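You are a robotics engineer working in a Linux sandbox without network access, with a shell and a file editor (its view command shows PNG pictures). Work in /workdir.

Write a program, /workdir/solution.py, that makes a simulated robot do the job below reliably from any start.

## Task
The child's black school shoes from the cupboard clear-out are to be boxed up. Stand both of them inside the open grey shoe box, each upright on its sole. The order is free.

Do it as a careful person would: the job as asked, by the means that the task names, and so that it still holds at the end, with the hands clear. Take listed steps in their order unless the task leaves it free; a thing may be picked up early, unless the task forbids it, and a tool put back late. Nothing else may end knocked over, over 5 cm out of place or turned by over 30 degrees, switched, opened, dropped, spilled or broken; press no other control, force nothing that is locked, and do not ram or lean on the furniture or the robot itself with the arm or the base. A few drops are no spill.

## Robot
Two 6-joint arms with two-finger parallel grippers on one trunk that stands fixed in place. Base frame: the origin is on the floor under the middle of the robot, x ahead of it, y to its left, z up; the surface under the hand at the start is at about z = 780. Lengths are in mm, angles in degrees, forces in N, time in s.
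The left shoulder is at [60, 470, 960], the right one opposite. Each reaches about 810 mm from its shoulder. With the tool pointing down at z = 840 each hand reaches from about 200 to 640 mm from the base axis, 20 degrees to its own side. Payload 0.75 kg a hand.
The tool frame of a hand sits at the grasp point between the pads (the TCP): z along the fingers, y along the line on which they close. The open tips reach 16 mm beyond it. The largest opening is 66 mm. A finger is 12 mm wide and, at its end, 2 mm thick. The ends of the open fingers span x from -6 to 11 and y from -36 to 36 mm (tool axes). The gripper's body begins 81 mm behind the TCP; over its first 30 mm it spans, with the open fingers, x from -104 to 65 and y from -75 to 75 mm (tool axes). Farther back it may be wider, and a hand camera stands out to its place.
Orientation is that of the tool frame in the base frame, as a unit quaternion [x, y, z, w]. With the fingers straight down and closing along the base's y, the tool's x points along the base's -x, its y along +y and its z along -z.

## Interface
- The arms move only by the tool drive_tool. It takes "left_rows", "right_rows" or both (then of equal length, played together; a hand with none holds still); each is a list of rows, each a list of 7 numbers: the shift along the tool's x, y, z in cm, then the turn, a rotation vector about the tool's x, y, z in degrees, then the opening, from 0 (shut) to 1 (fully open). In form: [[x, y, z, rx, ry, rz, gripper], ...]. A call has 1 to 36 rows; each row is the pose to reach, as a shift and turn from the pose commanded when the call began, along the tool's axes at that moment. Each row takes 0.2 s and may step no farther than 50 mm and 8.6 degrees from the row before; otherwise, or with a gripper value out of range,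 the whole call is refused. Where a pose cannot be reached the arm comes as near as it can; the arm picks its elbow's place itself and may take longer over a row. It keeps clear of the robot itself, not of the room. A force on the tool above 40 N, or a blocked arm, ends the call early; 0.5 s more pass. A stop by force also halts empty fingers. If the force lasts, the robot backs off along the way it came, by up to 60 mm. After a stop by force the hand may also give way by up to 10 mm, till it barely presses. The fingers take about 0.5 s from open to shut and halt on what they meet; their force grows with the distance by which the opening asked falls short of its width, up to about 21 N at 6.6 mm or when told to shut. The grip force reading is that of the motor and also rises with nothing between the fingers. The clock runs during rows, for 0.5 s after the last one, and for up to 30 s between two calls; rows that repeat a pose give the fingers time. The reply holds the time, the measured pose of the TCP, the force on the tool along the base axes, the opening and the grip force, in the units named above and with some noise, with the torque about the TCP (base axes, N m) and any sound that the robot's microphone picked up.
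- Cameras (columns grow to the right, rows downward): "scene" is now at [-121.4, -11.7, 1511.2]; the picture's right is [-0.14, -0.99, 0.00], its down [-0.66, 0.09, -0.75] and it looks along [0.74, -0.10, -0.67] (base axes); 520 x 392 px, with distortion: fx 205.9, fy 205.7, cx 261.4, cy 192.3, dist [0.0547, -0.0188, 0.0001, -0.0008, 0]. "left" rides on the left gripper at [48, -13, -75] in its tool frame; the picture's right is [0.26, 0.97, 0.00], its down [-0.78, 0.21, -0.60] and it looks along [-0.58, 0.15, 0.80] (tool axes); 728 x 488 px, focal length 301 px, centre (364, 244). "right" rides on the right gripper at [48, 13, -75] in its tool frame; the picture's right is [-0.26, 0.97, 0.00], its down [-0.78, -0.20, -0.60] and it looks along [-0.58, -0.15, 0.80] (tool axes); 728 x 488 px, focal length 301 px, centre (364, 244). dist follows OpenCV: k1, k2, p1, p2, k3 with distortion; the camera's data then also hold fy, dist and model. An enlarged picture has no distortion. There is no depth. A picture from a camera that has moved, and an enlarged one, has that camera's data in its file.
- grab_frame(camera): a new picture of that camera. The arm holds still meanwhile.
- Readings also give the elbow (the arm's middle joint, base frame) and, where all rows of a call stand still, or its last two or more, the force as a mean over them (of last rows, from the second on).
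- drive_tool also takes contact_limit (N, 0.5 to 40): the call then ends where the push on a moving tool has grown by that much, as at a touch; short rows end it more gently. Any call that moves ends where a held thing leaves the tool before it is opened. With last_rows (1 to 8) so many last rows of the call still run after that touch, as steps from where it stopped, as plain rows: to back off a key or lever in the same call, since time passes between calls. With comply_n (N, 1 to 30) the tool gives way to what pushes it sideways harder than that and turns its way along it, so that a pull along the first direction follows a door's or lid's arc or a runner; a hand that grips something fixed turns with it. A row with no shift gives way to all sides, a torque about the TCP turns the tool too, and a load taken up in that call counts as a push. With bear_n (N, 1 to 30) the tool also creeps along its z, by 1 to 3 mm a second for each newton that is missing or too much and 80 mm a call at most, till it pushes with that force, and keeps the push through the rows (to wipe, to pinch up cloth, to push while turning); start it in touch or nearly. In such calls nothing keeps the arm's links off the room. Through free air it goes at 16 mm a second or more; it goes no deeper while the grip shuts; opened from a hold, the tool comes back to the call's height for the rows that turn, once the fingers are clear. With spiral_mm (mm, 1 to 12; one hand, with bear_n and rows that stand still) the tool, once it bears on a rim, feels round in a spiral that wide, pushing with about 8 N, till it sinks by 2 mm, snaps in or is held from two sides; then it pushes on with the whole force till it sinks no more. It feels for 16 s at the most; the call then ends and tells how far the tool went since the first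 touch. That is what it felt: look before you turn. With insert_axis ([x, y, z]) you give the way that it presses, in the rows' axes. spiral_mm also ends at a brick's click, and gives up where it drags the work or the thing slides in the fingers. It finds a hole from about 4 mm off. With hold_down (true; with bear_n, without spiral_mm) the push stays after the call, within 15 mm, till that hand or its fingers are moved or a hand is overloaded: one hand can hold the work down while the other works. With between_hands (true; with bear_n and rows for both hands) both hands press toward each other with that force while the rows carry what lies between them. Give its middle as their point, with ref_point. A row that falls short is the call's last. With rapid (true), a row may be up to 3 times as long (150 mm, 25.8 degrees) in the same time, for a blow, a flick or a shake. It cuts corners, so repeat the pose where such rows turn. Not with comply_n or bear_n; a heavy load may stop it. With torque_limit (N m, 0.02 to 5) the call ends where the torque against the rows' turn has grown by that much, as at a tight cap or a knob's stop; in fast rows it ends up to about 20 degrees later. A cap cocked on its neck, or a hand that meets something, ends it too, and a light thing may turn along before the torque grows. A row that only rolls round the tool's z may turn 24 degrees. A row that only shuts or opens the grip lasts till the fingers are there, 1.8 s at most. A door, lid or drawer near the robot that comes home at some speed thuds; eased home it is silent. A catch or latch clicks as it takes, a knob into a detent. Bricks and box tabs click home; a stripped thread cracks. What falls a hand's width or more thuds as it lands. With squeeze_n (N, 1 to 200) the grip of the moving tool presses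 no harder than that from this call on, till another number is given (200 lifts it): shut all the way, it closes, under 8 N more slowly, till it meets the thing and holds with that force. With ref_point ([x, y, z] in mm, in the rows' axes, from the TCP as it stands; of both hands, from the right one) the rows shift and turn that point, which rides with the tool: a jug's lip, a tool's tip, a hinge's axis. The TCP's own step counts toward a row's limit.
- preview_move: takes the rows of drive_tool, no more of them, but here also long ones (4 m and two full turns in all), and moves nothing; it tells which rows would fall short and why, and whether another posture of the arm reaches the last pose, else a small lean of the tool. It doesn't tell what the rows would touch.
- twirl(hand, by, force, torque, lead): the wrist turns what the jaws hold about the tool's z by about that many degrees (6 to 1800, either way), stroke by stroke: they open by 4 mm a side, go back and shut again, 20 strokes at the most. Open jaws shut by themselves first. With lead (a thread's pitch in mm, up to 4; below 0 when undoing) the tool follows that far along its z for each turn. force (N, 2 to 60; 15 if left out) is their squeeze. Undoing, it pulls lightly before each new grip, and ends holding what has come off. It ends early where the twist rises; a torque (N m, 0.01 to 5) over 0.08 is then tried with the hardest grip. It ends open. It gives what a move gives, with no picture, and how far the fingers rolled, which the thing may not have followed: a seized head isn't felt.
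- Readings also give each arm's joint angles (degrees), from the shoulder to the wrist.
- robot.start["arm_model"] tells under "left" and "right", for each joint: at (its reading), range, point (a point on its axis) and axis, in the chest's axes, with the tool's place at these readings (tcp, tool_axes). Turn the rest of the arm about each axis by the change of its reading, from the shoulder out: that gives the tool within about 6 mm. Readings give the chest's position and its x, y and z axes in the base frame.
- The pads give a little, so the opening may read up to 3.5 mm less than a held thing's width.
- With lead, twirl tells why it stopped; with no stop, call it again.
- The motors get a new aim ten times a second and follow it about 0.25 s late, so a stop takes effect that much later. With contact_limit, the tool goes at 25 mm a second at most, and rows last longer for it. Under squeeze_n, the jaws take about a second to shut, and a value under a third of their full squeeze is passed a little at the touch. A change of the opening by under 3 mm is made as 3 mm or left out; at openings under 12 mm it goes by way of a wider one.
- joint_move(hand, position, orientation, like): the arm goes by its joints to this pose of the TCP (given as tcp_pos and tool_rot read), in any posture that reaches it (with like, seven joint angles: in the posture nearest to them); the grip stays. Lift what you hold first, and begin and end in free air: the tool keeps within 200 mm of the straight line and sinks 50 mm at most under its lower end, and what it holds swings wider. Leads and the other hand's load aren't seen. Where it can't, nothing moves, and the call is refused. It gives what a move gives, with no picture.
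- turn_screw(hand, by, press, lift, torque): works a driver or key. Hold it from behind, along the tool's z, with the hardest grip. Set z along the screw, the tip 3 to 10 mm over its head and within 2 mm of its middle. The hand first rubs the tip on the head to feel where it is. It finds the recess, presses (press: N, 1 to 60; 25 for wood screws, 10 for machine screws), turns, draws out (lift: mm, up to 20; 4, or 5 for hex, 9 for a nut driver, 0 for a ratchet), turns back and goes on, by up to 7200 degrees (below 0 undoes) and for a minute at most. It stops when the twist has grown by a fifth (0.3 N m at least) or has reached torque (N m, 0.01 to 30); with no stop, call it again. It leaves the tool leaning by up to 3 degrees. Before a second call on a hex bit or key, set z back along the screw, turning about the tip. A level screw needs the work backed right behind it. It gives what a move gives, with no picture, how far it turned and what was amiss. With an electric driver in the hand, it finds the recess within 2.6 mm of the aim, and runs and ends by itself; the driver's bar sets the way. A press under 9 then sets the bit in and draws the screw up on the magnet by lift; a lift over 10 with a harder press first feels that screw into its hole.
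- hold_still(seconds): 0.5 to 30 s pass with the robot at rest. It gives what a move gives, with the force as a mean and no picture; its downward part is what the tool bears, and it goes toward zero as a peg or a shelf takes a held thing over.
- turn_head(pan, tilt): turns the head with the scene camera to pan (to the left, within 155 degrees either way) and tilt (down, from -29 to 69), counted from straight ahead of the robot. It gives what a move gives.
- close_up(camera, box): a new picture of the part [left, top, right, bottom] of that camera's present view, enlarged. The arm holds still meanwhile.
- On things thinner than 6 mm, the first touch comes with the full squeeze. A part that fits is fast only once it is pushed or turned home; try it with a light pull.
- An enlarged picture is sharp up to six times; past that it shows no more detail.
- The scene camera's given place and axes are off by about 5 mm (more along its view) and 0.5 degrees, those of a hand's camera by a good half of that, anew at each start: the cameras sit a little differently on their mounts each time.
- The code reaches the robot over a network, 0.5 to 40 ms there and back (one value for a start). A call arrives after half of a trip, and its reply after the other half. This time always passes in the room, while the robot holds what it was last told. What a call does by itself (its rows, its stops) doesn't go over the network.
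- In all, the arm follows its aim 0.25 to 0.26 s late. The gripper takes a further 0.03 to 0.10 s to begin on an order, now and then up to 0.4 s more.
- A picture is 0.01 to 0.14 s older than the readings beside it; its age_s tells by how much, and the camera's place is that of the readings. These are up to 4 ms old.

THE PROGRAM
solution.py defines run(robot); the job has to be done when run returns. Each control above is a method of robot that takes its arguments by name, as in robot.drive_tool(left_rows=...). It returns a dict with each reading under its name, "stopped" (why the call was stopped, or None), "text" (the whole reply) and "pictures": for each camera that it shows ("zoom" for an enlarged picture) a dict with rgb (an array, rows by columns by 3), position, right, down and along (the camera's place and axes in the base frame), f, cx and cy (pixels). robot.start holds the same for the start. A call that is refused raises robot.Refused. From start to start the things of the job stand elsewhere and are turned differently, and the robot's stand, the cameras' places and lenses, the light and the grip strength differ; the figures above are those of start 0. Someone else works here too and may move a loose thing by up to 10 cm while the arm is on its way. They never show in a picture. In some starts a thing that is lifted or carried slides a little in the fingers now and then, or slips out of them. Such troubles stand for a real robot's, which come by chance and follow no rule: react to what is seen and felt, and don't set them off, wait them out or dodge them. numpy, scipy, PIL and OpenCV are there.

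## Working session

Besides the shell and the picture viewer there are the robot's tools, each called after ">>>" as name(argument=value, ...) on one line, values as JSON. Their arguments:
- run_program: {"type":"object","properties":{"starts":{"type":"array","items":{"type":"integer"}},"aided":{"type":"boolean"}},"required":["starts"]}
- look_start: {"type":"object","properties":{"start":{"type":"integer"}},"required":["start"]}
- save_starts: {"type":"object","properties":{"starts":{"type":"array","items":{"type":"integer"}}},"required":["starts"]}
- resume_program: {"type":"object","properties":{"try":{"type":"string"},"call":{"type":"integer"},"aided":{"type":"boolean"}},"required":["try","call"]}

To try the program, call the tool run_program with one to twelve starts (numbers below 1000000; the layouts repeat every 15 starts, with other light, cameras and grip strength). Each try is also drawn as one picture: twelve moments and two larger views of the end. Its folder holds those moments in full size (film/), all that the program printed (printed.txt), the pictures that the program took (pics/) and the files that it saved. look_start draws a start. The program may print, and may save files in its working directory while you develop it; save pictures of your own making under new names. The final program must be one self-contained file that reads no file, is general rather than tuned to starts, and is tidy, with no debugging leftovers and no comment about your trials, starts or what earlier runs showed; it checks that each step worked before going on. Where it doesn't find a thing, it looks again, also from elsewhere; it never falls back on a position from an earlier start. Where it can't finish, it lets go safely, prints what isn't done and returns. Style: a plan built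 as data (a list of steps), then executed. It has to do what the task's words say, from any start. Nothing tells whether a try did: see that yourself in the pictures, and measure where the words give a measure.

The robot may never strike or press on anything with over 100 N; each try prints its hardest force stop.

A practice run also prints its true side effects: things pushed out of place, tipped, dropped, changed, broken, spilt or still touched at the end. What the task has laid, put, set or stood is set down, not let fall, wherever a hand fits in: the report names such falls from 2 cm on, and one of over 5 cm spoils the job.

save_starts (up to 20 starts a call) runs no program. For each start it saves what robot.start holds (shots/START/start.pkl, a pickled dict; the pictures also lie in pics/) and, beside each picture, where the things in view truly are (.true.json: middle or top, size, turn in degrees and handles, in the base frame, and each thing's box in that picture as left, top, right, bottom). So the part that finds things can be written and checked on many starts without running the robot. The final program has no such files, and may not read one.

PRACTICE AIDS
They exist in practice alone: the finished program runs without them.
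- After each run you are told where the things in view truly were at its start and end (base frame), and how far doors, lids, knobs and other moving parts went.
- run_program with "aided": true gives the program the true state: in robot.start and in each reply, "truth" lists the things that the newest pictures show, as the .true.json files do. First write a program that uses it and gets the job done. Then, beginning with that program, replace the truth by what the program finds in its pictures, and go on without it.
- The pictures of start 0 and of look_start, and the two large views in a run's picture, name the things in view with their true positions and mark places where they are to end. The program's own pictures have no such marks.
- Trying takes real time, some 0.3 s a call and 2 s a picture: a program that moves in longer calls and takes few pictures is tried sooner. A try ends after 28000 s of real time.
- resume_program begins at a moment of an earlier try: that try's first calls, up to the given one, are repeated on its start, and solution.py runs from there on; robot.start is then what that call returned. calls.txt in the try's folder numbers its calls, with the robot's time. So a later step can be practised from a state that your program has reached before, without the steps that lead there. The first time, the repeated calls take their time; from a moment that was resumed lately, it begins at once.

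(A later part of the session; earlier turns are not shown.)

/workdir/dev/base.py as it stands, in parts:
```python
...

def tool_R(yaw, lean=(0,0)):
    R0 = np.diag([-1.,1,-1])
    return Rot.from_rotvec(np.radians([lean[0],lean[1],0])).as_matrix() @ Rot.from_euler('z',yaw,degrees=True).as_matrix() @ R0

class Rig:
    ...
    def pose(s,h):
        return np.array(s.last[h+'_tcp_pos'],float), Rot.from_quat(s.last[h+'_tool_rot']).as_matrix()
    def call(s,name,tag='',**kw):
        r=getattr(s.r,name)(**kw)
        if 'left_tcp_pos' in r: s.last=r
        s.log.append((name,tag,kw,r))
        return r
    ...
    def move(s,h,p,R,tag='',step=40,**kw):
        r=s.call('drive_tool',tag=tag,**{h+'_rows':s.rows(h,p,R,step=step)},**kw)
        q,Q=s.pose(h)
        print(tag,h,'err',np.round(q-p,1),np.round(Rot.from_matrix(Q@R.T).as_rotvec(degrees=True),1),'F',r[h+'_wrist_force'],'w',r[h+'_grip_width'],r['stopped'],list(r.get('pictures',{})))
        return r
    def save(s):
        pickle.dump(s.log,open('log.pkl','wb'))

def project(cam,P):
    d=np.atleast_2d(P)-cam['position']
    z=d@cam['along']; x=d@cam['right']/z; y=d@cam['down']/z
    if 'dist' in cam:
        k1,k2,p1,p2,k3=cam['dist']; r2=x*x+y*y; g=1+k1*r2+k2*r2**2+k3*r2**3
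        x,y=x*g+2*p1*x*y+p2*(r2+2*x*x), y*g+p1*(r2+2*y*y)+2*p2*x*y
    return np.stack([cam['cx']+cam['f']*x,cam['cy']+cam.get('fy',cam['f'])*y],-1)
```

>>> run_program(starts=[1,2,3,4,5,6,7,8,9,10,11,12], aided=true)

```text
start 1: the program ran to its end; ended at 26 s after 20 calls; force stops 0; side effects: none; picture: runs/003_start1/film.png
truly, at the start (base frame, mm): school shoe middle [422.0, 288.0, 815.0], turned -54.0 degrees; shoe box top [431.0, -8.0, 784.0], turned -3.0 degrees; school shoe middle [435.0, -348.0, 815.0], turned 90.0 degrees; shoe box middle [431.0, -8.0, 838.0], turned -3.0 degrees; trainer middle [695.0, -346.0, 836.0], turned 179.0 degrees; trainer middle [695.0, -459.0, 836.0], turned -178.0 degrees
truly, at the end (base frame, mm): school shoe middle [422.0, 288.0, 815.0], turned -54.0 degrees; shoe box top [431.0, -8.0, 784.0], turned -3.0 degrees; school shoe middle [435.0, -348.0, 815.0], turned 90.0 degrees
park left err [ 2.2 -0.4 -2.9] [-0.8  0.1 -0.1] F [6.5, 1.2, 1.5] w 66.0 None []
park right err [-3.1  1.2 -5. ] [ 0.9 -0.5  0.2] F [-5.4, 4.9, -8.9] w 66.0 None []
view left err [-6.2  4.7  4.3] [0.2 0.2 0.1] F [-12.3, 7.0, -2.3] w 66.0 None []
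view left err [ 5.7 -3.   1. ] [-0.2 -1.  -0.5] F [3.2, -1.7, 6.3] w 66.0 None []
view left err [ -1.1  -2.1 -11.5] [0.8 1.7 0.5] F [15.0, -8.3, 0.6] w 66.0 None []
park left err [-0.6  1.1 -1.5] [-0.8 -0.5 -0.7] F [2.8, -0.2, -6.2] w 66.0 None []
view right err [ 1.  -4.5  0.8] [-0.1  0.7  0. ] F [-12.4, -4.7, -1.2] w 66.0 None []
view right err [  1.3   5.3 -11.4] [-0.7  1.  -0.3] F [15.8, 5.7, -0.6] w 66.0 None []
view right err [-2.  -2.  -2.7] [-0.1  0.4  0.6] F [4.9, 1.1, -7.2] w 66.0 None []
park right err [-5.9  3.6 -1.7] [ 1.5 -1.7 -0.5] F [-1.6, 0.8, -7.7] w 66.0 None []

start 2: the program ran to its end; ended at 24 s after 20 calls; force stops 0; side effects: none; picture: runs/003_start2/film.png
truly, at the start (base frame, mm): school shoe middle [396.0, 269.0, 815.0], turned -115.0 degrees; shoe box top [388.0, -149.0, 784.0], turned -173.0 degrees; school shoe middle [341.0, -446.0, 815.0], turned -160.0 degrees; shoe box middle [388.0, -149.0, 838.0], turned -173.0 degrees; trainer middle [645.0, -396.0, 836.0], turned 179.0 degrees; trainer middle [645.0, -509.0, 836.0], turned -178.0 degrees; keep box middle [790.0, -165.0, 865.0], turned -90.0 degrees; smooth leather loafer middle [650.0, -641.0, 823.0], turned 179.0 degrees
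truly, at the end (base frame, mm): school shoe middle [396.0, 269.0, 815.0], turned -115.0 degrees; shoe box top [388.0, -149.0, 784.0], turned -173.0 degrees; school shoe middle [341.0, -446.0, 815.0], turned -160.0 degrees
park left err [ 1.8  0.2 -3.2] [-1.1  0.1 -0.2] F [11.1, 0.0, 6.8] w 66.1 None []
park right err [ 0.8  1.8 -5.5] [1.  0.1 0.3] F [-2.7, 2.5, -8.4] w 66.1 None []
view left err [-3.7  3.2  5. ] [ 0.1  0.2 -0.1] F [-12.2, 7.6, -2.8] w 66.1 None []
view left err [ 4.5 -3.   1. ] [-0.1 -0.9 -0.3] F [-0.6, 2.6, 4.3] w 66.1 None []
view left err [ -1.3  -2.9 -12.4] [0.8 1.5 0.7] F [15.0, -9.6, -1.7] w 66.1 None []
park left err [ 0.1  5.6 -2.3] [-1.1  0.1 -0.7] F [2.0, -0.9, -9.9] w 66.1 None []
view right err [-5.8 -3.2  2.3] [-0.3  0.2 -0.1] F [-11.2, -1.8, -2.4] w 66.1 None []
view right err [ 5.2  1.9 -1.4] [-0.2 -0.2 -0.2] F [8.3, 1.4, 3.5] w 66.1 None []
view right err [-0.  -1.1 -1.7] [0.1 0.5 0.5] F [6.6, 0.1, -2.8] w 66.1 None []
park right err [-1.2  2.1 -0.8] [ 0.2 -0.8  0. ] F [-4.9, 6.5, -8.2] w 66.1 None []

start 3: the program ran to its end; ended at 26 s after 20 calls; force stops 0; side effects: none; picture: runs/003_start3/film.png
truly, at the start (base frame, mm): school shoe middle [534.0, 212.0, 815.0], turned 95.0 degrees; shoe box top [420.0, -52.0, 784.0], turned -7.0 degrees; school shoe middle [383.0, -509.0, 815.0], turned -75.0 degrees; shoe box middle [420.0, -52.0, 838.0], turned -7.0 degrees; trainer middle [695.0, -396.0, 836.0], turned 179.0 degrees; trainer middle [695.0, -509.0, 836.0], turned -178.0 degrees; keep box middle [840.0, -165.0, 865.0], turned -90.0 degrees; smooth leather loafer middle [700.0, -641.0, 823.0], turned 179.0 degrees
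truly, at the end (base frame, mm): school shoe middle [534.0, 212.0, 815.0], turned 95.0 degrees; shoe box top [420.0, -52.0, 784.0], turned -7.0 degrees; school shoe middle [383.0, -509.0, 815.0], turned -75.0 degrees
park left err [-0.6  1.  -4.7] [-1.1  0.2 -0.1] F [6.5, 0.1, -0.7] w 66.0 None []
park right err [ 0.4  2.2 -7.8] [1.1 0.  0.1] F [-1.1, 1.5, -9.7] w 66.0 None []
view left err [-0.2  2.   3.6] [ 0.5 -0.3 -0.2] F [-20.4, 12.6, -6.6] w 66.0 None []
view left err [ 2.4 -1.6 -3.4] [ 0.3  0.5 -0.1] F [11.5, -5.2, 5.9] w 66.0 None []
view left err [ -2.7  -3.1 -14. ] [0.8 1.1 0.5] F [16.7, -10.5, -0.4] w 66.0 None []
park left err [0.4 5.2 4.3] [-1.4 -1.8 -0.5] F [9.4, -1.3, 5.1] w 66.0 None []
view right err [-6.  -3.   3.7] [-0.3  0.1 -0.1] F [-12.4, 0.1, -3.1] w 66.0 None []
view right err [7.2 2.1 3. ] [-0.5 -0.8  0.2] F [2.9, 0.5, 6.4] w 66.0 None []
view right err [ 0.6 -2.3 -6. ] [0.5 1.  0.1] F [8.5, -2.3, 0.9] w 66.0 None []
park right err [-0.2  2.1 -6.7] [ 1.1  0.1 -0.3] F [1.4, -1.7, -9.5] w 66.0 None []

start 4: the program ran to its end; ended at 24 s after 20 calls; force stops 0; side effects: none; picture: runs/003_start4/film.png
truly, at the start (base frame, mm): school shoe middle [360.0, 220.0, 815.0], turned -98.0 degrees; shoe box top [335.0, -68.0, 784.0], turned 89.0 degrees; school shoe middle [314.0, -428.0, 815.0], turned -137.0 degrees; trainer middle [595.0, -346.0, 836.0], turned 179.0 degrees; shoe box middle [335.0, -68.0, 838.0], turned 89.0 degrees; trainer middle [595.0, -459.0, 836.0], turned -178.0 degrees; keep box middle [740.0, -115.0, 865.0], turned -90.0 degrees; smooth leather loafer middle [600.0, -591.0, 823.0], turned 179.0 degrees
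truly, at the end (base frame, mm): school shoe middle [360.0, 220.0, 815.0], turned -98.0 degrees; shoe box top [335.0, -68.0, 784.0], turned 89.0 degrees; school shoe middle [314.0, -428.0, 815.0], turned -137.0 degrees
park left err [ 2.   0.8 -2.2] [-1.1  0.2  0. ] F [10.4, 0.4, 5.6] w 66.0 None []
park right err [-1.5  0.8 -5.9] [1.1 0.1 0.2] F [-1.8, 1.8, -8.6] w 66.0 None []
view left err [-3.3  2.3  0.3] [ 0.3  0.  -0.2] F [-10.8, 9.7, -1.7] w 66.0 None []
view left err [ 2.4 -1.7  3.7] [-0.1 -0.6 -0.3] F [-1.8, 2.2, 3.8] w 66.0 None []
view left err [ -0.5  -2.7 -10.9] [1.  1.3 0.5] F [13.3, -11.4, 0.4] w 66.0 None []
park left err [-1.   3.1 -3.4] [-1.4  0.  -0.2] F [0.3, -0.9, -8.1] w 66.0 None []
view right err [-5.  -1.9  0. ] [-0.3  0.1  0. ] F [-11.4, -1.8, -3.3] w 66.0 None []
view right err [ 6.6  2.3 -1. ] [-0.3  0.4 -0.1] F [11.5, 2.3, 3.1] w 66.0 None []
view right err [-0.6 -0.9 -1.8] [-0.4  0.3  0.5] F [14.5, 1.7, 1.3] w 66.0 None []
park right err [-4.9  3.5 -2.4] [ 0.6 -1.  -0.2] F [-6.1, 6.6, -9.4] w 66.0 None []

start 5: the program ran to its end; ended at 24 s after 20 calls; force stops 0; side effects: none; picture: runs/003_start5/film.png
truly, at the start (base frame, mm): school shoe middle [381.0, 292.0, 815.0], turned -46.0 degrees; shoe box top [325.0, -51.0, 784.0], turned -75.0 degrees; school shoe middle [288.0, -400.0, 815.0], turned -70.0 degrees; shoe box middle [325.0, -51.0, 838.0], turned -75.0 degrees; trainer middle [595.0, -346.0, 836.0], turned 179.0 degrees
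truly, at the end (base frame, mm): school shoe middle [381.0, 292.0, 815.0], turned -46.0 degrees; shoe box top [325.0, -51.0, 784.0], turned -75.0 degrees; school shoe middle [288.0, -400.0, 815.0], turned -70.0 degrees
park left err [ 1.4 -1.1 -0.5] [-0.9  0.   0. ] F [10.6, 0.1, 6.8] w 66.0 None []
park right err [-1.3  4.1 -4.6] [1.3 0.1 0.2] F [-5.5, 7.0, -7.5] w 66.0 None []
view left err [-4.8  6.6 -0.5] [ 0.2  0.3 -0.2] F [-12.7, 6.5, -2.4] w 66.0 None []
view left err [ 2.4 -4.2  2.6] [ 0.1 -0.8 -0. ] F [-4.9, 3.5, 3.5] w 66.0 None []
view left err [ 1.1 -2.6 -9.7] [0.6 1.2 0.3] F [15.7, -9.1, 0.1] w 66.0 None []
park left err [-1.2  1.6 -4. ] [-0.9 -0.1 -0.3] F [0.9, -0.7, -9.0] w 66.0 None []
view right err [-4.4 -5.3  0.2] [-0.5  0.2 -0.1] F [-8.0, -2.7, -2.0] w 66.0 None []
view right err [ 5.3  3.2 -0.5] [-0.3  0.6  0.1] F [10.7, 4.2, 3.0] w 66.0 None []
view right err [-1.  -2.5 -1.8] [-0.  -0.1  0.5] F [6.8, 0.4, 0.5] w 66.0 None []
park right err [-5.3  6.1 -3.6] [ 0.7 -0.8 -0.6] F [-4.6, 6.5, -10.3] w 66.0 None []

start 6: the program ran to its end; ended at 25 s after 20 calls; force stops 0; side effects: none; picture: runs/003_start6/film.png
truly, at the start (base frame, mm): school shoe middle [413.0, 329.0, 815.0], turned 178.0 degrees; shoe box top [382.0, 80.0, 784.0], turned 102.0 degrees; school shoe middle [387.0, -311.0, 815.0], turned 122.0 degrees; shoe box middle [382.0, 80.0, 838.0], turned 102.0 degrees
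truly, at the end (base frame, mm): school shoe middle [413.0, 329.0, 815.0], turned 178.0 degrees; shoe box top [382.0, 80.0, 784.0], turned 102.0 degrees; school shoe middle [387.0, -311.0, 815.0], turned 122.0 degrees
park left err [ 2.1 -2.2 -1.1] [-0.8  0.1 -0.1] F [9.1, -0.2, 5.3] w 65.9 None []
park right err [-3.1  1.1 -5.2] [1.6 0.2 0.3] F [-5.2, 5.9, -6.1] w 65.9 None []
view left err [-6.7  5.   1.9] [0.  0.2 0. ] F [-12.2, 5.4, -2.5] w 65.9 None []
view left err [ 6.  -3.5  3.2] [ 0.1 -1.  -0.2] F [3.3, -0.6, 6.5] w 65.9 None []
view left err [ -0.9  -2.3 -11.8] [0.6 1.8 0.6] F [15.1, -6.0, -1.4] w 65.9 None []
park left err [ 0.1  2.5 -2.5] [-0.7 -0.3 -0.9] F [2.1, -0.8, -8.6] w 65.9 None []
view right err [-1.7 -3.9 -1.6] [-0.9  0.6  0. ] F [-10.6, -5.0, -1.4] w 65.9 None []
view right err [ 3.5  4.1 -7.8] [-0.2  0.5 -0.1] F [12.3, 6.2, 0.7] w 65.9 None []
view right err [-0.8 -3.3  1.9] [ 0.1 -0.3  0.2] F [-4.6, -3.2, -4.7] w 65.9 None []
park right err [-0.9  4.4 -2.3] [ 0.9 -0.8 -0.1] F [-5.1, 5.4, -8.2] w 65.9 None []

start 7: the program ran to its end; ended at 24 s after 20 calls; force stops 0; side effects: none; picture: runs/003_start7/film.png
truly, at the start (base frame, mm): school shoe middle [431.0, 262.0, 815.0], turned 76.0 degrees; shoe box top [426.0, -139.0, 784.0], turned -172.0 degrees; school shoe middle [353.0, -431.0, 815.0], turned 97.0 degrees; shoe box middle [426.0, -139.0, 838.0], turned -172.0 degrees; trainer middle [695.0, -396.0, 836.0], turned 179.0 degrees; trainer middle [695.0, -509.0, 836.0], turned -178.0 degrees
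truly, at the end (base frame, mm): school shoe middle [431.0, 262.0, 815.0], turned 76.0 degrees; shoe box top [426.0, -139.0, 784.0], turned -172.0 degrees; school shoe middle [353.0, -431.0, 815.0], turned 97.0 degrees
park left err [ 2.6 -0.5 -1.4] [-1.  -0.2  0.1] F [7.5, -0.8, 3.4] w 65.9 None []
park right err [-2.7  1.  -4. ] [ 0.6 -0.5  0.2] F [-4.4, 5.9, -7.7] w 65.9 None []
view left err [-7.3  4.5 -0.1] [ 0.2  0.3 -0.5] F [-11.9, 8.0, -2.7] w 65.9 None []
view left err [ 2.4 -2.4  1.4] [ 0.2 -0.2  0.1] F [-10.0, 6.2, -0.1] w 65.9 None []
view left err [  0.3  -3.8 -10.7] [0.8 1.3 0.2] F [15.7, -10.3, 2.0] w 65.9 None []
park left err [ 0.   2.3 -1.3] [-1.3 -1.5 -0.2] F [7.3, -0.5, 2.2] w 65.9 None []
view right err [-1.9 -0.8  0.7] [0.1 0.8 0.1] F [-9.8, -0.7, -1.7] w 65.9 None []
view right err [ 5.6  2.9 -4. ] [-0.3  0.4 -0.3] F [12.7, 1.5, 0.5] w 65.9 None []
view right err [-0.  -0.8  0.2] [ 0.1 -0.4  0.6] F [13.0, 1.1, -0.2] w 65.9 None []
park right err [-4.3  0.6 -1.8] [ 0.5 -0.8 -0.3] F [-4.2, 5.4, -7.8] w 65.9 None []

start 8: the program ran to its end; ended at 26 s after 20 calls; force stops 0; side effects: none; picture: runs/003_start8/film.png
truly, at the start (base frame, mm): school shoe middle [488.0, 313.0, 815.0], turned -81.0 degrees; shoe box top [436.0, 52.0, 784.0], turned -172.0 degrees; school shoe middle [464.0, -417.0, 815.0], turned -111.0 degrees; shoe box middle [436.0, 52.0, 838.0], turned -172.0 degrees; trainer middle [695.0, -296.0, 836.0], turned 179.0 degrees; trainer middle [695.0, -409.0, 836.0], turned -178.0 degrees
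truly, at the end (base frame, mm): school shoe middle [488.0, 313.0, 815.0], turned -81.0 degrees; shoe box top [436.0, 52.0, 784.0], turned -172.0 degrees; school shoe middle [464.0, -417.0, 815.0], turned -111.0 degrees
park left err [ 2.9  1.3 -2.7] [-0.8  0.2  0. ] F [9.0, -0.5, 2.3] w 66.0 None []
park right err [-2.1  3.2 -3.6] [ 1.3 -0.3  0.2] F [-5.0, 5.7, -9.2] w 66.0 None []
view left err [-5.9  0.8  3.2] [ 0.3  0.1 -0.3] F [-17.5, 6.6, -5.1] w 66.0 None []
view left err [ 4.  -0.8  3.6] [-0.1 -0.7  0.1] F [0.6, -0.1, 4.5] w 66.0 None []
view left err [ -0.9  -2.3 -16.5] [0.7 2.1 0.5] F [19.3, -7.4, 1.0] w 66.0 None []
park left err [1.9 4.  2.1] [-0.8 -1.7 -0.6] F [9.9, 0.1, 6.9] w 66.0 None []
view right err [-2.9 -3.6 -3.3] [-0.1  1.   0.1] F [-14.0, -1.4, -2.9] w 66.0 None []
view right err [ 4.8  1.  -9.8] [-0.4  0.7 -0.1] F [18.9, 2.2, 1.7] w 66.0 None []
view right err [-1.1 -0.9 -1.4] [-0.1  0.2  0.5] F [12.2, 1.4, -2.4] w 66.0 None []
park right err [-4.4  0.3 -5.4] [ 1.7 -1.  -0.6] F [2.2, -1.7, -9.5] w 66.0 None []

start 9: the program ran to its end; ended at 24 s after 20 calls; force stops 0; side effects: none; picture: runs/003_start9/film.png
truly, at the start (base frame, mm): school shoe middle [345.0, 307.0, 815.0], turned -21.0 degrees; shoe box top [407.0, 14.0, 784.0], turned -105.0 degrees; school shoe middle [360.0, -391.0, 815.0], turned 151.0 degrees; shoe box middle [407.0, 14.0, 838.0], turned -105.0 degrees; trainer middle [645.0, -296.0, 836.0], turned 179.0 degrees
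truly, at the end (base frame, mm): school shoe middle [345.0, 307.0, 815.0], turned -21.0 degrees; shoe box top [407.0, 14.0, 784.0], turned -105.0 degrees; school shoe middle [360.0, -391.0, 815.0], turned 151.0 degrees
park left err [ 2.7  2.9 -1.5] [-0.8  0.   0. ] F [8.6, -0.7, 3.3] w 66.0 None []
park right err [-3.3  4.  -4.5] [1.3 0.  0.3] F [-5.4, 4.9, -7.4] w 66.0 None []
view left err [-5.5 -0.1 -1.2] [0.2 0.5 0. ] F [-9.0, 5.8, -2.1] w 66.0 None []
view left err [ 3.8 -2.3  5.1] [-0.1 -0.9 -0.5] F [0.8, 0.0, 5.5] w 66.0 None []
view left err [-1.1 -0.3 -8.5] [0.7 1.2 0.6] F [7.9, -5.7, -1.1] w 66.0 None []
park left err [-1.4  2.3 -3.1] [-0.7  0.  -0.7] F [1.4, 0.1, -7.8] w 66.0 None []
view right err [-2.9 -4.8  0.2] [-0.3  0.6 -0.1] F [-11.3, -4.4, -2.7] w 66.0 None []
view right err [ 6.6  3.2 -5.2] [-0.5  0.5 -0.3] F [13.5, 4.9, 1.2] w 66.0 None []
view right err [-1.2 -1.9 -1.7] [-0.2  0.1  0.6] F [7.1, 2.6, -2.2] w 66.0 None []
park right err [-3.4  3.4 -2.8] [ 1.1 -1.  -0.2] F [-5.0, 6.7, -9.9] w 66.0 None []

start 10: the program ran to its end; ended at 25 s after 20 calls; force stops 0; side effects: none; picture: runs/003_start10/film.png
truly, at the start (base frame, mm): school shoe middle [438.0, 248.0, 815.0], turned 34.0 degrees; shoe box top [371.0, -117.0, 784.0], turned -89.0 degrees; school shoe middle [401.0, -415.0, 815.0], turned 122.0 degrees; shoe box middle [371.0, -117.0, 838.0], turned -89.0 degrees; trainer middle [645.0, -396.0, 836.0], turned 179.0 degrees; trainer middle [645.0, -509.0, 836.0], turned -178.0 degrees; keep box middle [790.0, -165.0, 865.0], turned -90.0 degrees
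truly, at the end (base frame, mm): school shoe middle [438.0, 248.0, 815.0], turned 34.0 degrees; shoe box top [371.0, -117.0, 784.0], turned -89.0 degrees; school shoe middle [401.0, -415.0, 815.0], turned 122.0 degrees
park left err [ 3.  -1.5  0.4] [-0.8 -0.3 -0.3] F [9.0, -0.2, 5.6] w 65.9 None []
park right err [-1.6  3.7 -7.7] [ 1.4 -0.1  0.1] F [-1.6, 2.2, -9.9] w 65.9 None []
view left err [-5.8  3.7  0.4] [0.1 0.5 0.1] F [-14.3, 7.9, -3.5] w 65.9 None []
view left err [ 5.5 -2.4  2.4] [-0.2 -1.  -0.2] F [4.7, -1.9, 6.8] w 65.9 None []
view left err [ -1.5  -2.2 -13.9] [1.  1.7 0.3] F [16.8, -9.2, 0.6] w 65.9 None []
park left err [ 0.2  5.7 -0.3] [-1.3 -1.  -0.5] F [8.3, -0.4, 4.0] w 65.9 None []
view right err [-2.9 -5.4  2.5] [-0.6  0.3 -0.1] F [-12.5, -1.8, -3.8] w 65.9 None []
view right err [ 5.6  3.  -4.5] [-0.2  0.4  0.1] F [13.0, 2.3, 2.6] w 65.9 None []
view right err [-1.2 -1.3 -2.2] [-0.3  0.2  0.4] F [9.3, 1.7, -1.9] w 65.9 None []
park right err [-2.3 -0.5 -3.7] [ 1.6 -0.9 -0.2] F [-0.1, 1.4, -9.4] w 65.9 None []

start 11: the program ran to its end; ended at 24 s after 20 calls; force stops 0; side effects: none; picture: runs/003_start11/film.png
truly, at the start (base frame, mm): school shoe middle [422.0, 330.0, 815.0], turned -44.0 degrees; shoe box top [371.0, -4.0, 784.0], turned -77.0 degrees; school shoe middle [333.0, -382.0, 815.0], turned 51.0 degrees; shoe box middle [371.0, -4.0, 838.0], turned -77.0 degrees; trainer middle [645.0, -296.0, 836.0], turned 179.0 degrees; trainer middle [645.0, -409.0, 836.0], turned -178.0 degrees; charity box middle [790.0, 270.0, 865.0], turned -90.0 degrees
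truly, at the end (base frame, mm): school shoe middle [422.0, 330.0, 815.0], turned -44.0 degrees; shoe box top [371.0, -4.0, 784.0], turned -77.0 degrees; school shoe middle [333.0, -382.0, 815.0], turned 51.0 degrees
park left err [ 0.2 -2.9 -2.1] [-0.6 -0.1 -0.1] F [6.4, 0.1, 3.1] w 66.0 None []
park right err [ 1.   2.3 -5.5] [0.7 0.  0.2] F [-4.5, 5.1, -8.9] w 66.0 None []
view left err [-2.6  3.9  3.7] [-0.2  0.3 -0.2] F [-10.2, 4.9, -2.3] w 66.0 None []
view left err [ 4.2 -3.8  2.6] [ 0.1 -0.8 -0.1] F [2.7, -0.7, 6.4] w 66.0 None []
view left err [ -0.4  -1.6 -11.5] [0.5 1.6 0.5] F [14.3, -6.6, 1.3] w 66.0 None []
park left err [-0.2  5.  -1.5] [-0.7 -0.7 -0.7] F [1.4, -0.4, -5.1] w 66.0 None []
view right err [-3.8 -3.5 -1.7] [-0.5  0.5  0.1] F [-10.5, -3.0, -3.6] w 66.0 None []
view right err [3.6 2.2 0.2] [-0.2  0.3 -0.5] F [13.2, 4.0, 2.5] w 66.0 None []
view right err [-3.7 -1.   1.9] [ 0.1 -0.   0.6] F [-8.1, -4.1, -5.5] w 66.0 None []
park right err [-1.4  4.3 -5.3] [ 0.5 -0.5 -0.3] F [-5.5, 5.8, -9.9] w 66.0 None []

start 12: the program ran to its end; ended at 24 s after 20 calls; force stops 0; side effects: none; picture: runs/003_start12/film.png
truly, at the start (base frame, mm): school shoe middle [336.0, 286.0, 815.0], turned -15.0 degrees; shoe box top [396.0, -86.0, 784.0], turned 93.0 degrees; school shoe middle [280.0, -410.0, 815.0], turned -84.0 degrees; shoe box middle [396.0, -86.0, 838.0], turned 93.0 degrees; trainer middle [645.0, -396.0, 836.0], turned 179.0 degrees; trainer middle [645.0, -509.0, 836.0], turned -178.0 degrees
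truly, at the end (base frame, mm): school shoe middle [336.0, 286.0, 815.0], turned -15.0 degrees; shoe box top [396.0, -86.0, 784.0], turned 93.0 degrees; school shoe middle [280.0, -410.0, 815.0], turned -84.0 degrees
park left err [ 2.1  0.4 -0.8] [-0.7  0.2 -0.1] F [6.1, 1.1, 0.9] w 66.1 None []
park right err [-1.   3.1 -3.3] [ 0.9 -0.2  0.1] F [-5.5, 6.4, -7.7] w 66.1 None []
view left err [-7.4  4.9 -0.9] [ 0.1 -0.1 -0.3] F [-9.9, 7.0, -2.3] w 66.1 None []
view left err [ 2.5 -2.5  2.1] [ 0.4  0.  -0.1] F [-10.1, 8.9, -2.1] w 66.1 None []
view left err [ 3.  -4.1 -5.8] [0.2 0.8 0.5] F [12.6, -9.0, 1.4] w 66.1 None []
park left err [-3.3  0.7 -4.4] [-0.9 -0.2 -0.5] F [1.0, -0.8, -8.8] w 66.1 None []
view right err [ 1.3 -5.6  2.5] [ 0.1 -0.2  0. ] F [1.0, -0.4, 6.0] w 66.1 None []
view right err [-1.2  3.3 -4.6] [-0.5  1.3 -0.1] F [10.7, 4.4, 2.6] w 66.1 None []
view right err [-4.3 -2.  -1.2] [-0.  -0.1  0.5] F [-4.5, -4.0, -5.2] w 66.1 None []
park right err [-2.   2.9 -0.5] [ 0.7 -0.8 -0.3] F [-4.9, 6.8, -8.8] w 66.1 None []
```

```bash
cd /workdir; python3 -c "
import cv2,numpy as np,glob,pickle
def gm(im,g=0.6): return (255*(im/255.)**g).astype(np.uint8)
ims=[]
for s in range(1,13):
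    L=pickle.load(open(f'runs/003_start{s}/log.pkl','rb'))
    for n,tag,kw,r in L:
        if tag=='school shoe':
            im=gm(r['pictures']['zoom']['rgb'][:,:,::-1]); im=im[50:350,90:430].copy(); cv2.putText(im,str(s),(5,20),0,.7,(0,0,255),2); ims.append(im)
cv2.imwrite('dev/a.png',np.vstack([np.hstack(ims[i:i+4]) for i in range(0,24,4)]))
"
```

```text
(no output)
```

View /workdir/dev/a.png

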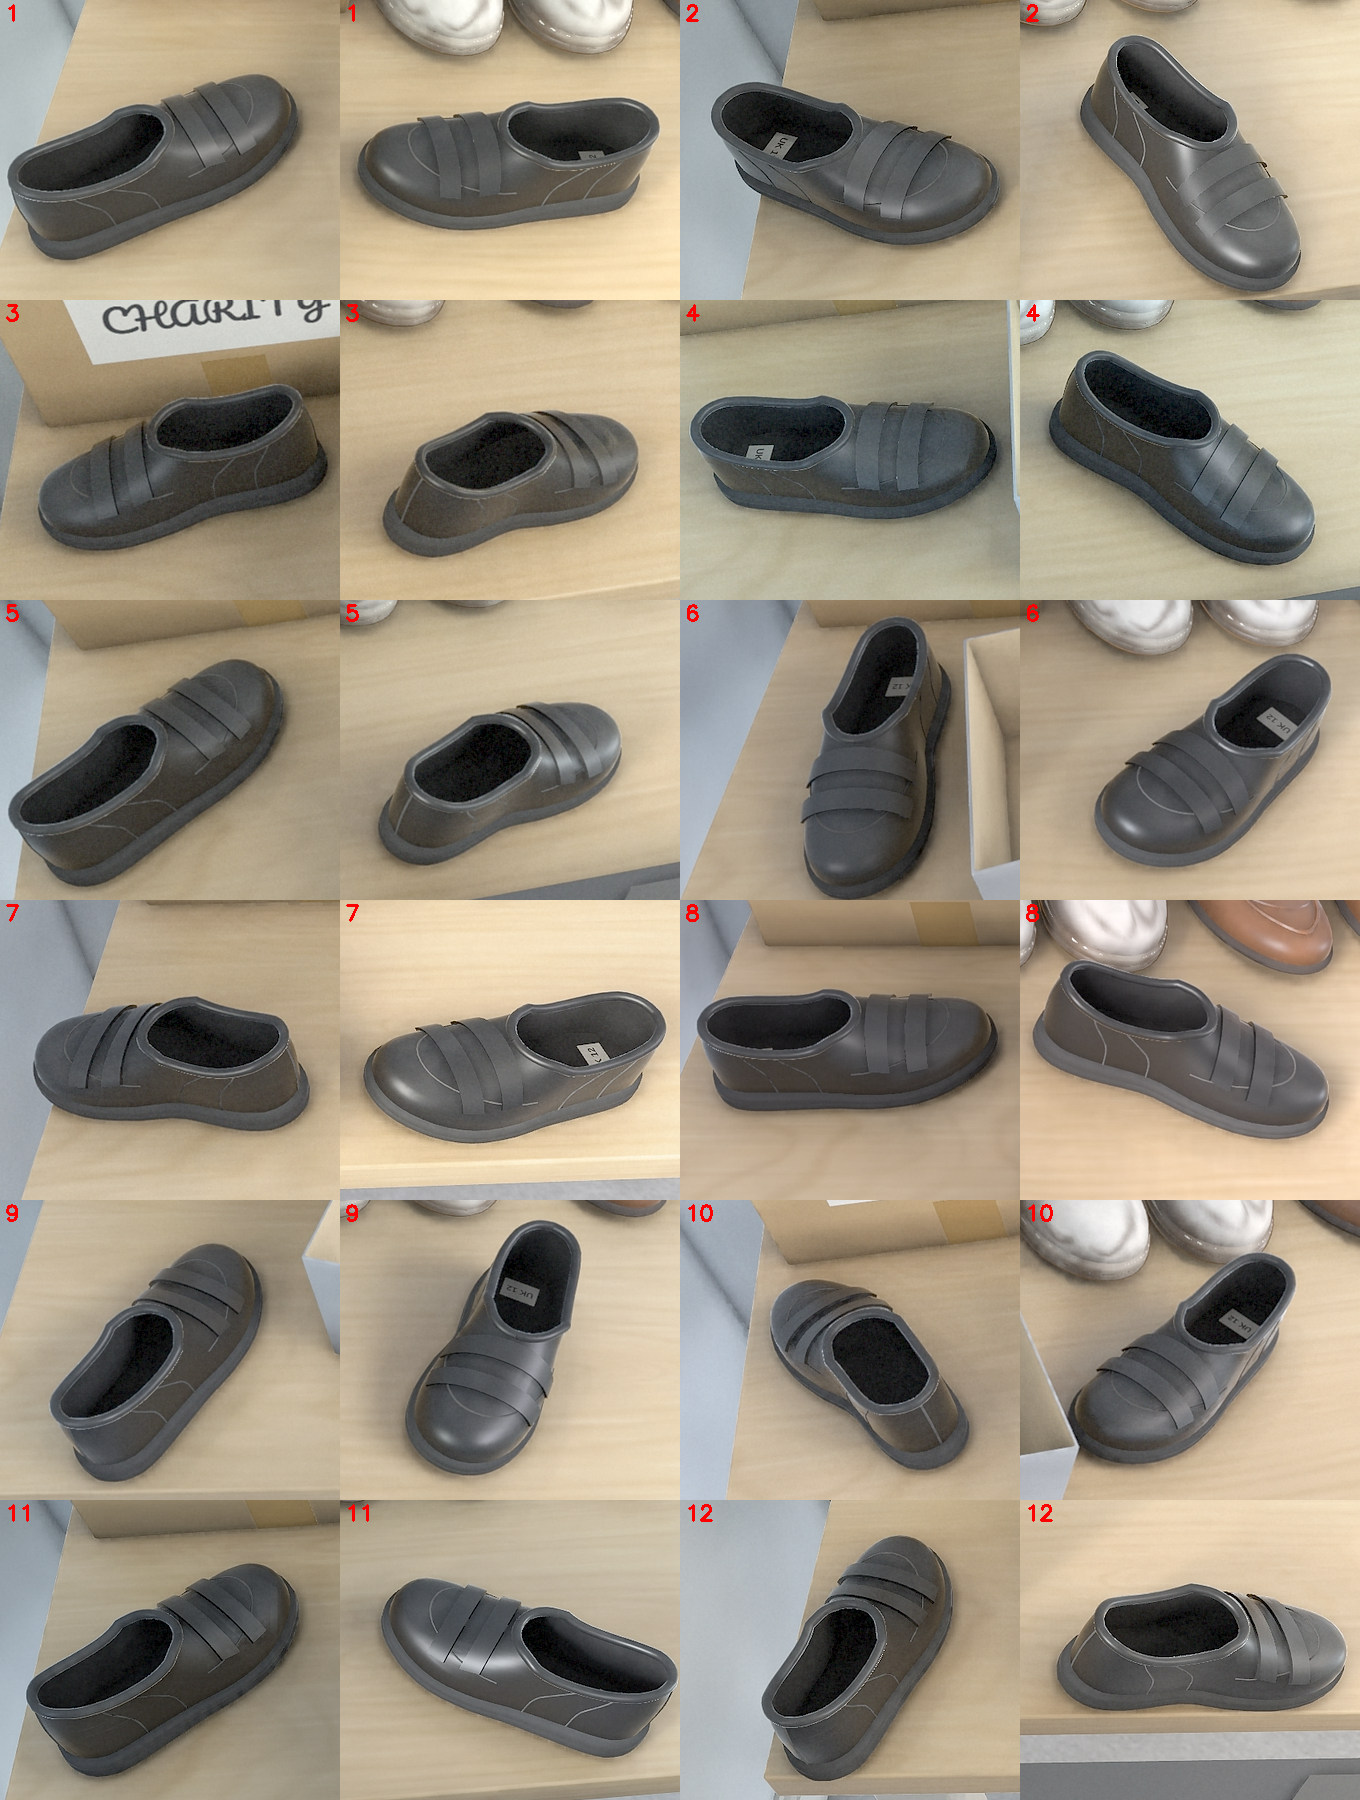

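```bash
cd /workdir; sed -i "s/        print(tag,h,'err'/        if VERBOSE: print(tag,h,'err'/; s/^def tool_R/VERBOSE=False\ndef tool_R/" dev/base.py; cat dev/base.py > solution.py; cat >> solution.py <<'EOF'

def run(robot):
    g=Rig(robot)
    g.log.append(('start','',{},robot.start))
    g.move('left',[230,480,1080],tool_R(0),'park')
    g.call('turn_head',pan=-15,tilt=30)
    cam=g.call('grab_frame',camera='scene')['pictures']['scene']
    p=np.array([430,-150,1130.])
    v=p+[0,0,40]-cam['position']; v/=np.linalg.norm(v)
    z=np.array([0,0,-1.]); z-=v*(z@v); z/=np.linalg.norm(z)
    R0=np.stack([-v,np.cross(z,-v),z],1)
    def shot(tag):
        q,Q=g.pose('right'); c=q-Q[:,2]*55
        u=project(cam,c)[0]; w=cam['f']*150/((c-cam['position'])@cam['along'])
        g.call('close_up',tag=tag,camera='scene',box=[int(u[0]-w),int(u[1]-w*.75),int(u[0]+w),int(u[1]+w*.75)])
        g.call('grab_frame',tag=tag,camera='right')
    for a,grip in ((0,1),(0,.5),(0,0),(90,0),(-90,0),(-90,1)):
        g.grip['right']=grip
        R=R0@Rot.from_euler('z',a,degrees=True).as_matrix()
        g.move('right',p,R); g.move('right',p,R)
        shot(f'{a} {grip}')
    g.save()
EOF
```

```text
(no output)
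```

>>> run_program(starts=[13])

```text
start 13: the program ran to its end; ended at 15 s after 27 calls; force stops 0; side effects: none; picture: runs/004_start13/film.png
truly, at the start (base frame, mm): school shoe middle [438.0, 297.0, 815.0], turned -10.0 degrees; shoe box top [401.0, -41.0, 784.0], turned 84.0 degrees; school shoe middle [314.0, -415.0, 815.0], turned 100.0 degrees; shoe box middle [401.0, -41.0, 838.0], turned 84.0 degrees; trainer middle [645.0, -346.0, 836.0], turned 179.0 degrees; trainer middle [645.0, -459.0, 836.0], turned -178.0 degrees
truly, at the end (base frame, mm): school shoe middle [438.0, 297.0, 815.0], turned -10.0 degrees; shoe box top [401.0, -41.0, 784.0], turned 84.0 degrees; school shoe middle [314.0, -415.0, 815.0], turned 100.0 degrees; shoe box middle [401.0, -41.0, 838.0], turned 84.0 degrees; trainer middle [645.0, -346.0, 836.0], turned 179.0 degrees
```

```bash
cd /workdir; cat > dev/grip.py <<'EOF'
import cv2,numpy as np,glob,pickle,sys
sys.path.insert(0,'dev')
from base import *
def gm(im,g=0.6): return (255*(im/255.)**g).astype(np.uint8)
L=pickle.load(open(f'runs/004_start13/log.pkl','rb'))
ims=[];hs=[]
for n,tag,kw,r in L:
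    if n=='drive_tool': last=r
    if n=='close_up':
        c=r['pictures']['zoom']; im=gm(c['rgb'][:,:,::-1]).copy()
        p=np.array(last['right_tcp_pos']); R=Rot.from_quat(last['right_tool_rot']).as_matrix()
        ax=1 if tag.startswith('0') else 0
        # rectify onto the tool plane
        s=2.2; a=np.arange(-120,120,1/s); z=np.arange(-160,40,1/s)
        A,Z=np.meshgrid(a,z); P=p+A[...,None]*R[:,ax]+Z[...,None]*R[:,2]
        uv=project(c,P.reshape(-1,3)).reshape(*A.shape,2).astype(np.float32)
        im=cv2.remap(im,uv[...,0],uv[...,1],cv2.INTER_CUBIC)
        for t in range(-120,121,20): cv2.line(im,(int((t+120)*s),0),(int((t+120)*s),999),(0,255,255) if t else (0,0,255),1)
        for t in range(-160,41,20): cv2.line(im,(0,int((t+160)*s)),(999,int((t+160)*s)),(0,255,255) if t else (0,0,255),1)
        cv2.putText(im,tag+' xy'[ax+1],(5,20),0,.7,(0,0,255),2); ims.append(im); print(tag,last['right_grip_width'])
    if n=='grab_frame' and tag: hs.append(cv2.resize(gm(r['pictures']['right']['rgb'][:,:,::-1]),(528,354)))
cv2.imwrite('dev/a.png',np.vstack([np.hstack(ims[:3]),np.hstack(ims[3:]),np.hstack(hs[:3])]))
EOF
python3 dev/grip.py
```

```text
0 1 65.9
0 0.5 33.1
0 0 0.0
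90 0 0.0
-90 0 0.0
-90 1 65.9
```

View /workdir/dev/a.png

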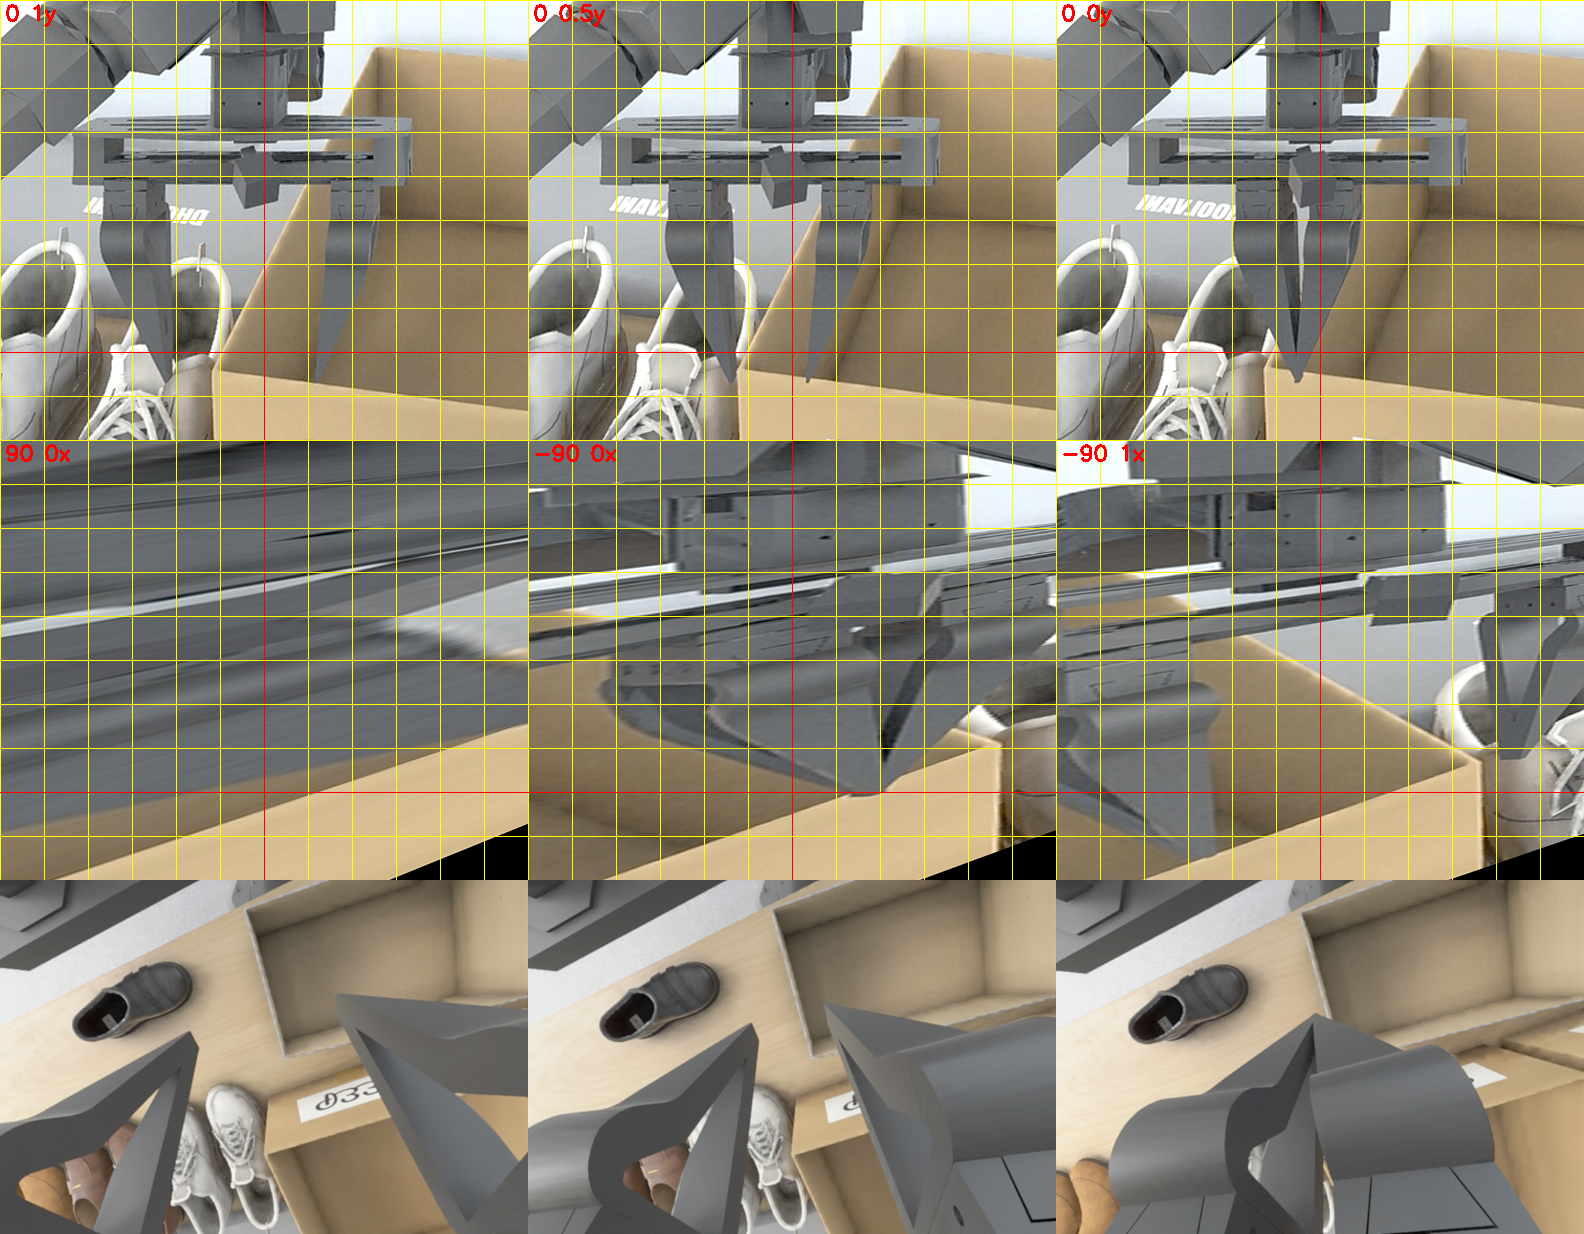

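```bash
cd /workdir; cat > dev/t.py <<'EOF'
import cv2,numpy as np,glob,pickle,sys
sys.path.insert(0,'dev')
from base import *
def gm(im,g=0.6): return (255*(im/255.)**g).astype(np.uint8)
L=pickle.load(open(f'runs/004_start13/log.pkl','rb'))
ims=[]
for n,tag,kw,r in L:
    if n=='drive_tool': print(len(kw.get('right_rows',[])),np.round(kw.get('right_rows',[0])[-1],1),r['t'],r['stopped'],r['right_tcp_pos'],r['right_joint angles'],[l for l in r['text'].split('\n') if ':' not in l or 'allow' in l])
    if n=='close_up': ims.append(gm(r['pictures']['zoom']['rgb'][:,:,::-1]))
cv2.imwrite('dev/a.png',np.hstack(ims[3:]))
print(r.keys())
EOF
python3 dev/t.py
```

```text
0 0 2.8 None [400.5, -262.5, 1045.5] [31.4, 8.1, 0.0, 82.6, 0.0, 90.0, 31.4] ["left joints allow a turn about the tool's z of: [170.0, -180.0]"]
5 [-2.9 11.2 -8.6 -4.1 32.1 12.5  1. ] 5.3 None [417.1, -194.7, 1095.7] [32.0, 34.5, 0.0, 33.8, 15.8, 125.2, 47.6] ["right joints allow a turn about the tool's z of: [120.0, -220.0]"]
2 [ 0.5  4.6 -3.4 -1.5 13.3  4.7  1. ] 6.0 None [416.0, -193.1, 1097.0] [32.0, 34.7, 0.0, 33.4, 16.5, 125.5, 47.9] ["right joints allow a turn about the tool's z of: [120.0, -220.0]"]
2 [ 0.4  4.5 -3.3 -1.1 12.9  4.9  0.5] 6.8 None [416.0, -193.1, 1097.0] [32.0, 34.7, 0.0, 33.3, 16.6, 125.5, 47.9] ["right joints allow a turn about the tool's z of: [120.0, -220.0]"]
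2 [ 0.4  4.5 -3.3 -1.1 12.9  4.9  0.5] 7.5 None [416.7, -192.3, 1095.9] [32.0, 35.0, 0.0, 33.1, 16.6, 125.6, 48.1] ["right joints allow a turn about the tool's z of: [120.0, -220.0]"]
2 [ 0.5  4.4 -3.4 -1.1 12.8  4.8  0. ] 8.8 None [415.7, -191.3, 1095.8] [32.0, 35.3, 0.0, 32.8, 17.2, 125.9, 48.4] ["right joints allow a turn about the tool's z of: [120.0, -220.0]"]
2 [ 0.4  4.4 -3.4 -1.1 12.3  4.7  0. ] 9.5 None [415.8, -191.3, 1095.8] [32.0, 35.3, 0.0, 32.7, 17.2, 125.9, 48.4] ["right joints allow a turn about the tool's z of: [120.0, -220.0]"]
13 [ 0.4  4.4 -3.4  8.9 10.7 94.3  0. ] 10.3 None [416.0, -190.2, 1094.0] [32.0, 35.3, 0.0, 33.1, 17.4, 125.5, 50.5] ["right joints allow a turn about the tool's z of: [120.0, -220.0]"]
13 [ 0.6  4.2 -3.6  9.  10.1 92.3  0. ] 11.0 None [414.9, -190.2, 1094.3] [32.1, 35.3, 0.0, 33.1, 17.5, 125.7, 54.2] ["right joints allow a turn about the tool's z of: [120.0, -230.0]"]
13 [  0.8   4.2  -3.6  -9.8   9.  -90.5   0. ] 11.9 None [413.3, -186.5, 1097.0] [32.1, 35.4, 0.0, 32.4, 18.9, 125.9, 48.5] ["right joints allow a turn about the tool's z of: [120.0, -220.0]"]
12 [  0.    4.   -3.3  -8.9   8.7 -83.8   0. ] 12.9 None [412.4, -184.4, 1098.4] [32.0, 35.5, 0.0, 32.1, 20.1, 125.8, 42.1] ["right joints allow a turn about the tool's z of: [130.0, -210.0]"]
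11 [ -0.6   3.8  -3.2  -8.3   8.2 -76.8   1. ] 14.1 None [412.0, -183.6, 1099.4] [31.8, 35.5, 0.0, 32.1, 21.0, 125.7, 38.4] ["right joints allow a turn about the tool's z of: [130.0, -210.0]"]
10 [ -0.9   3.7  -3.1  -7.6   8.  -72.7   1. ] 14.9 None [412.2, -182.2, 1100.2] [31.8, 35.7, 0.0, 31.6, 21.5, 125.7, 35.3] ["right joints allow a turn about the tool's z of: [140.0, -210.0]"]
dict_keys(['stopped', 'text', 'taken', 'pictures'])
```

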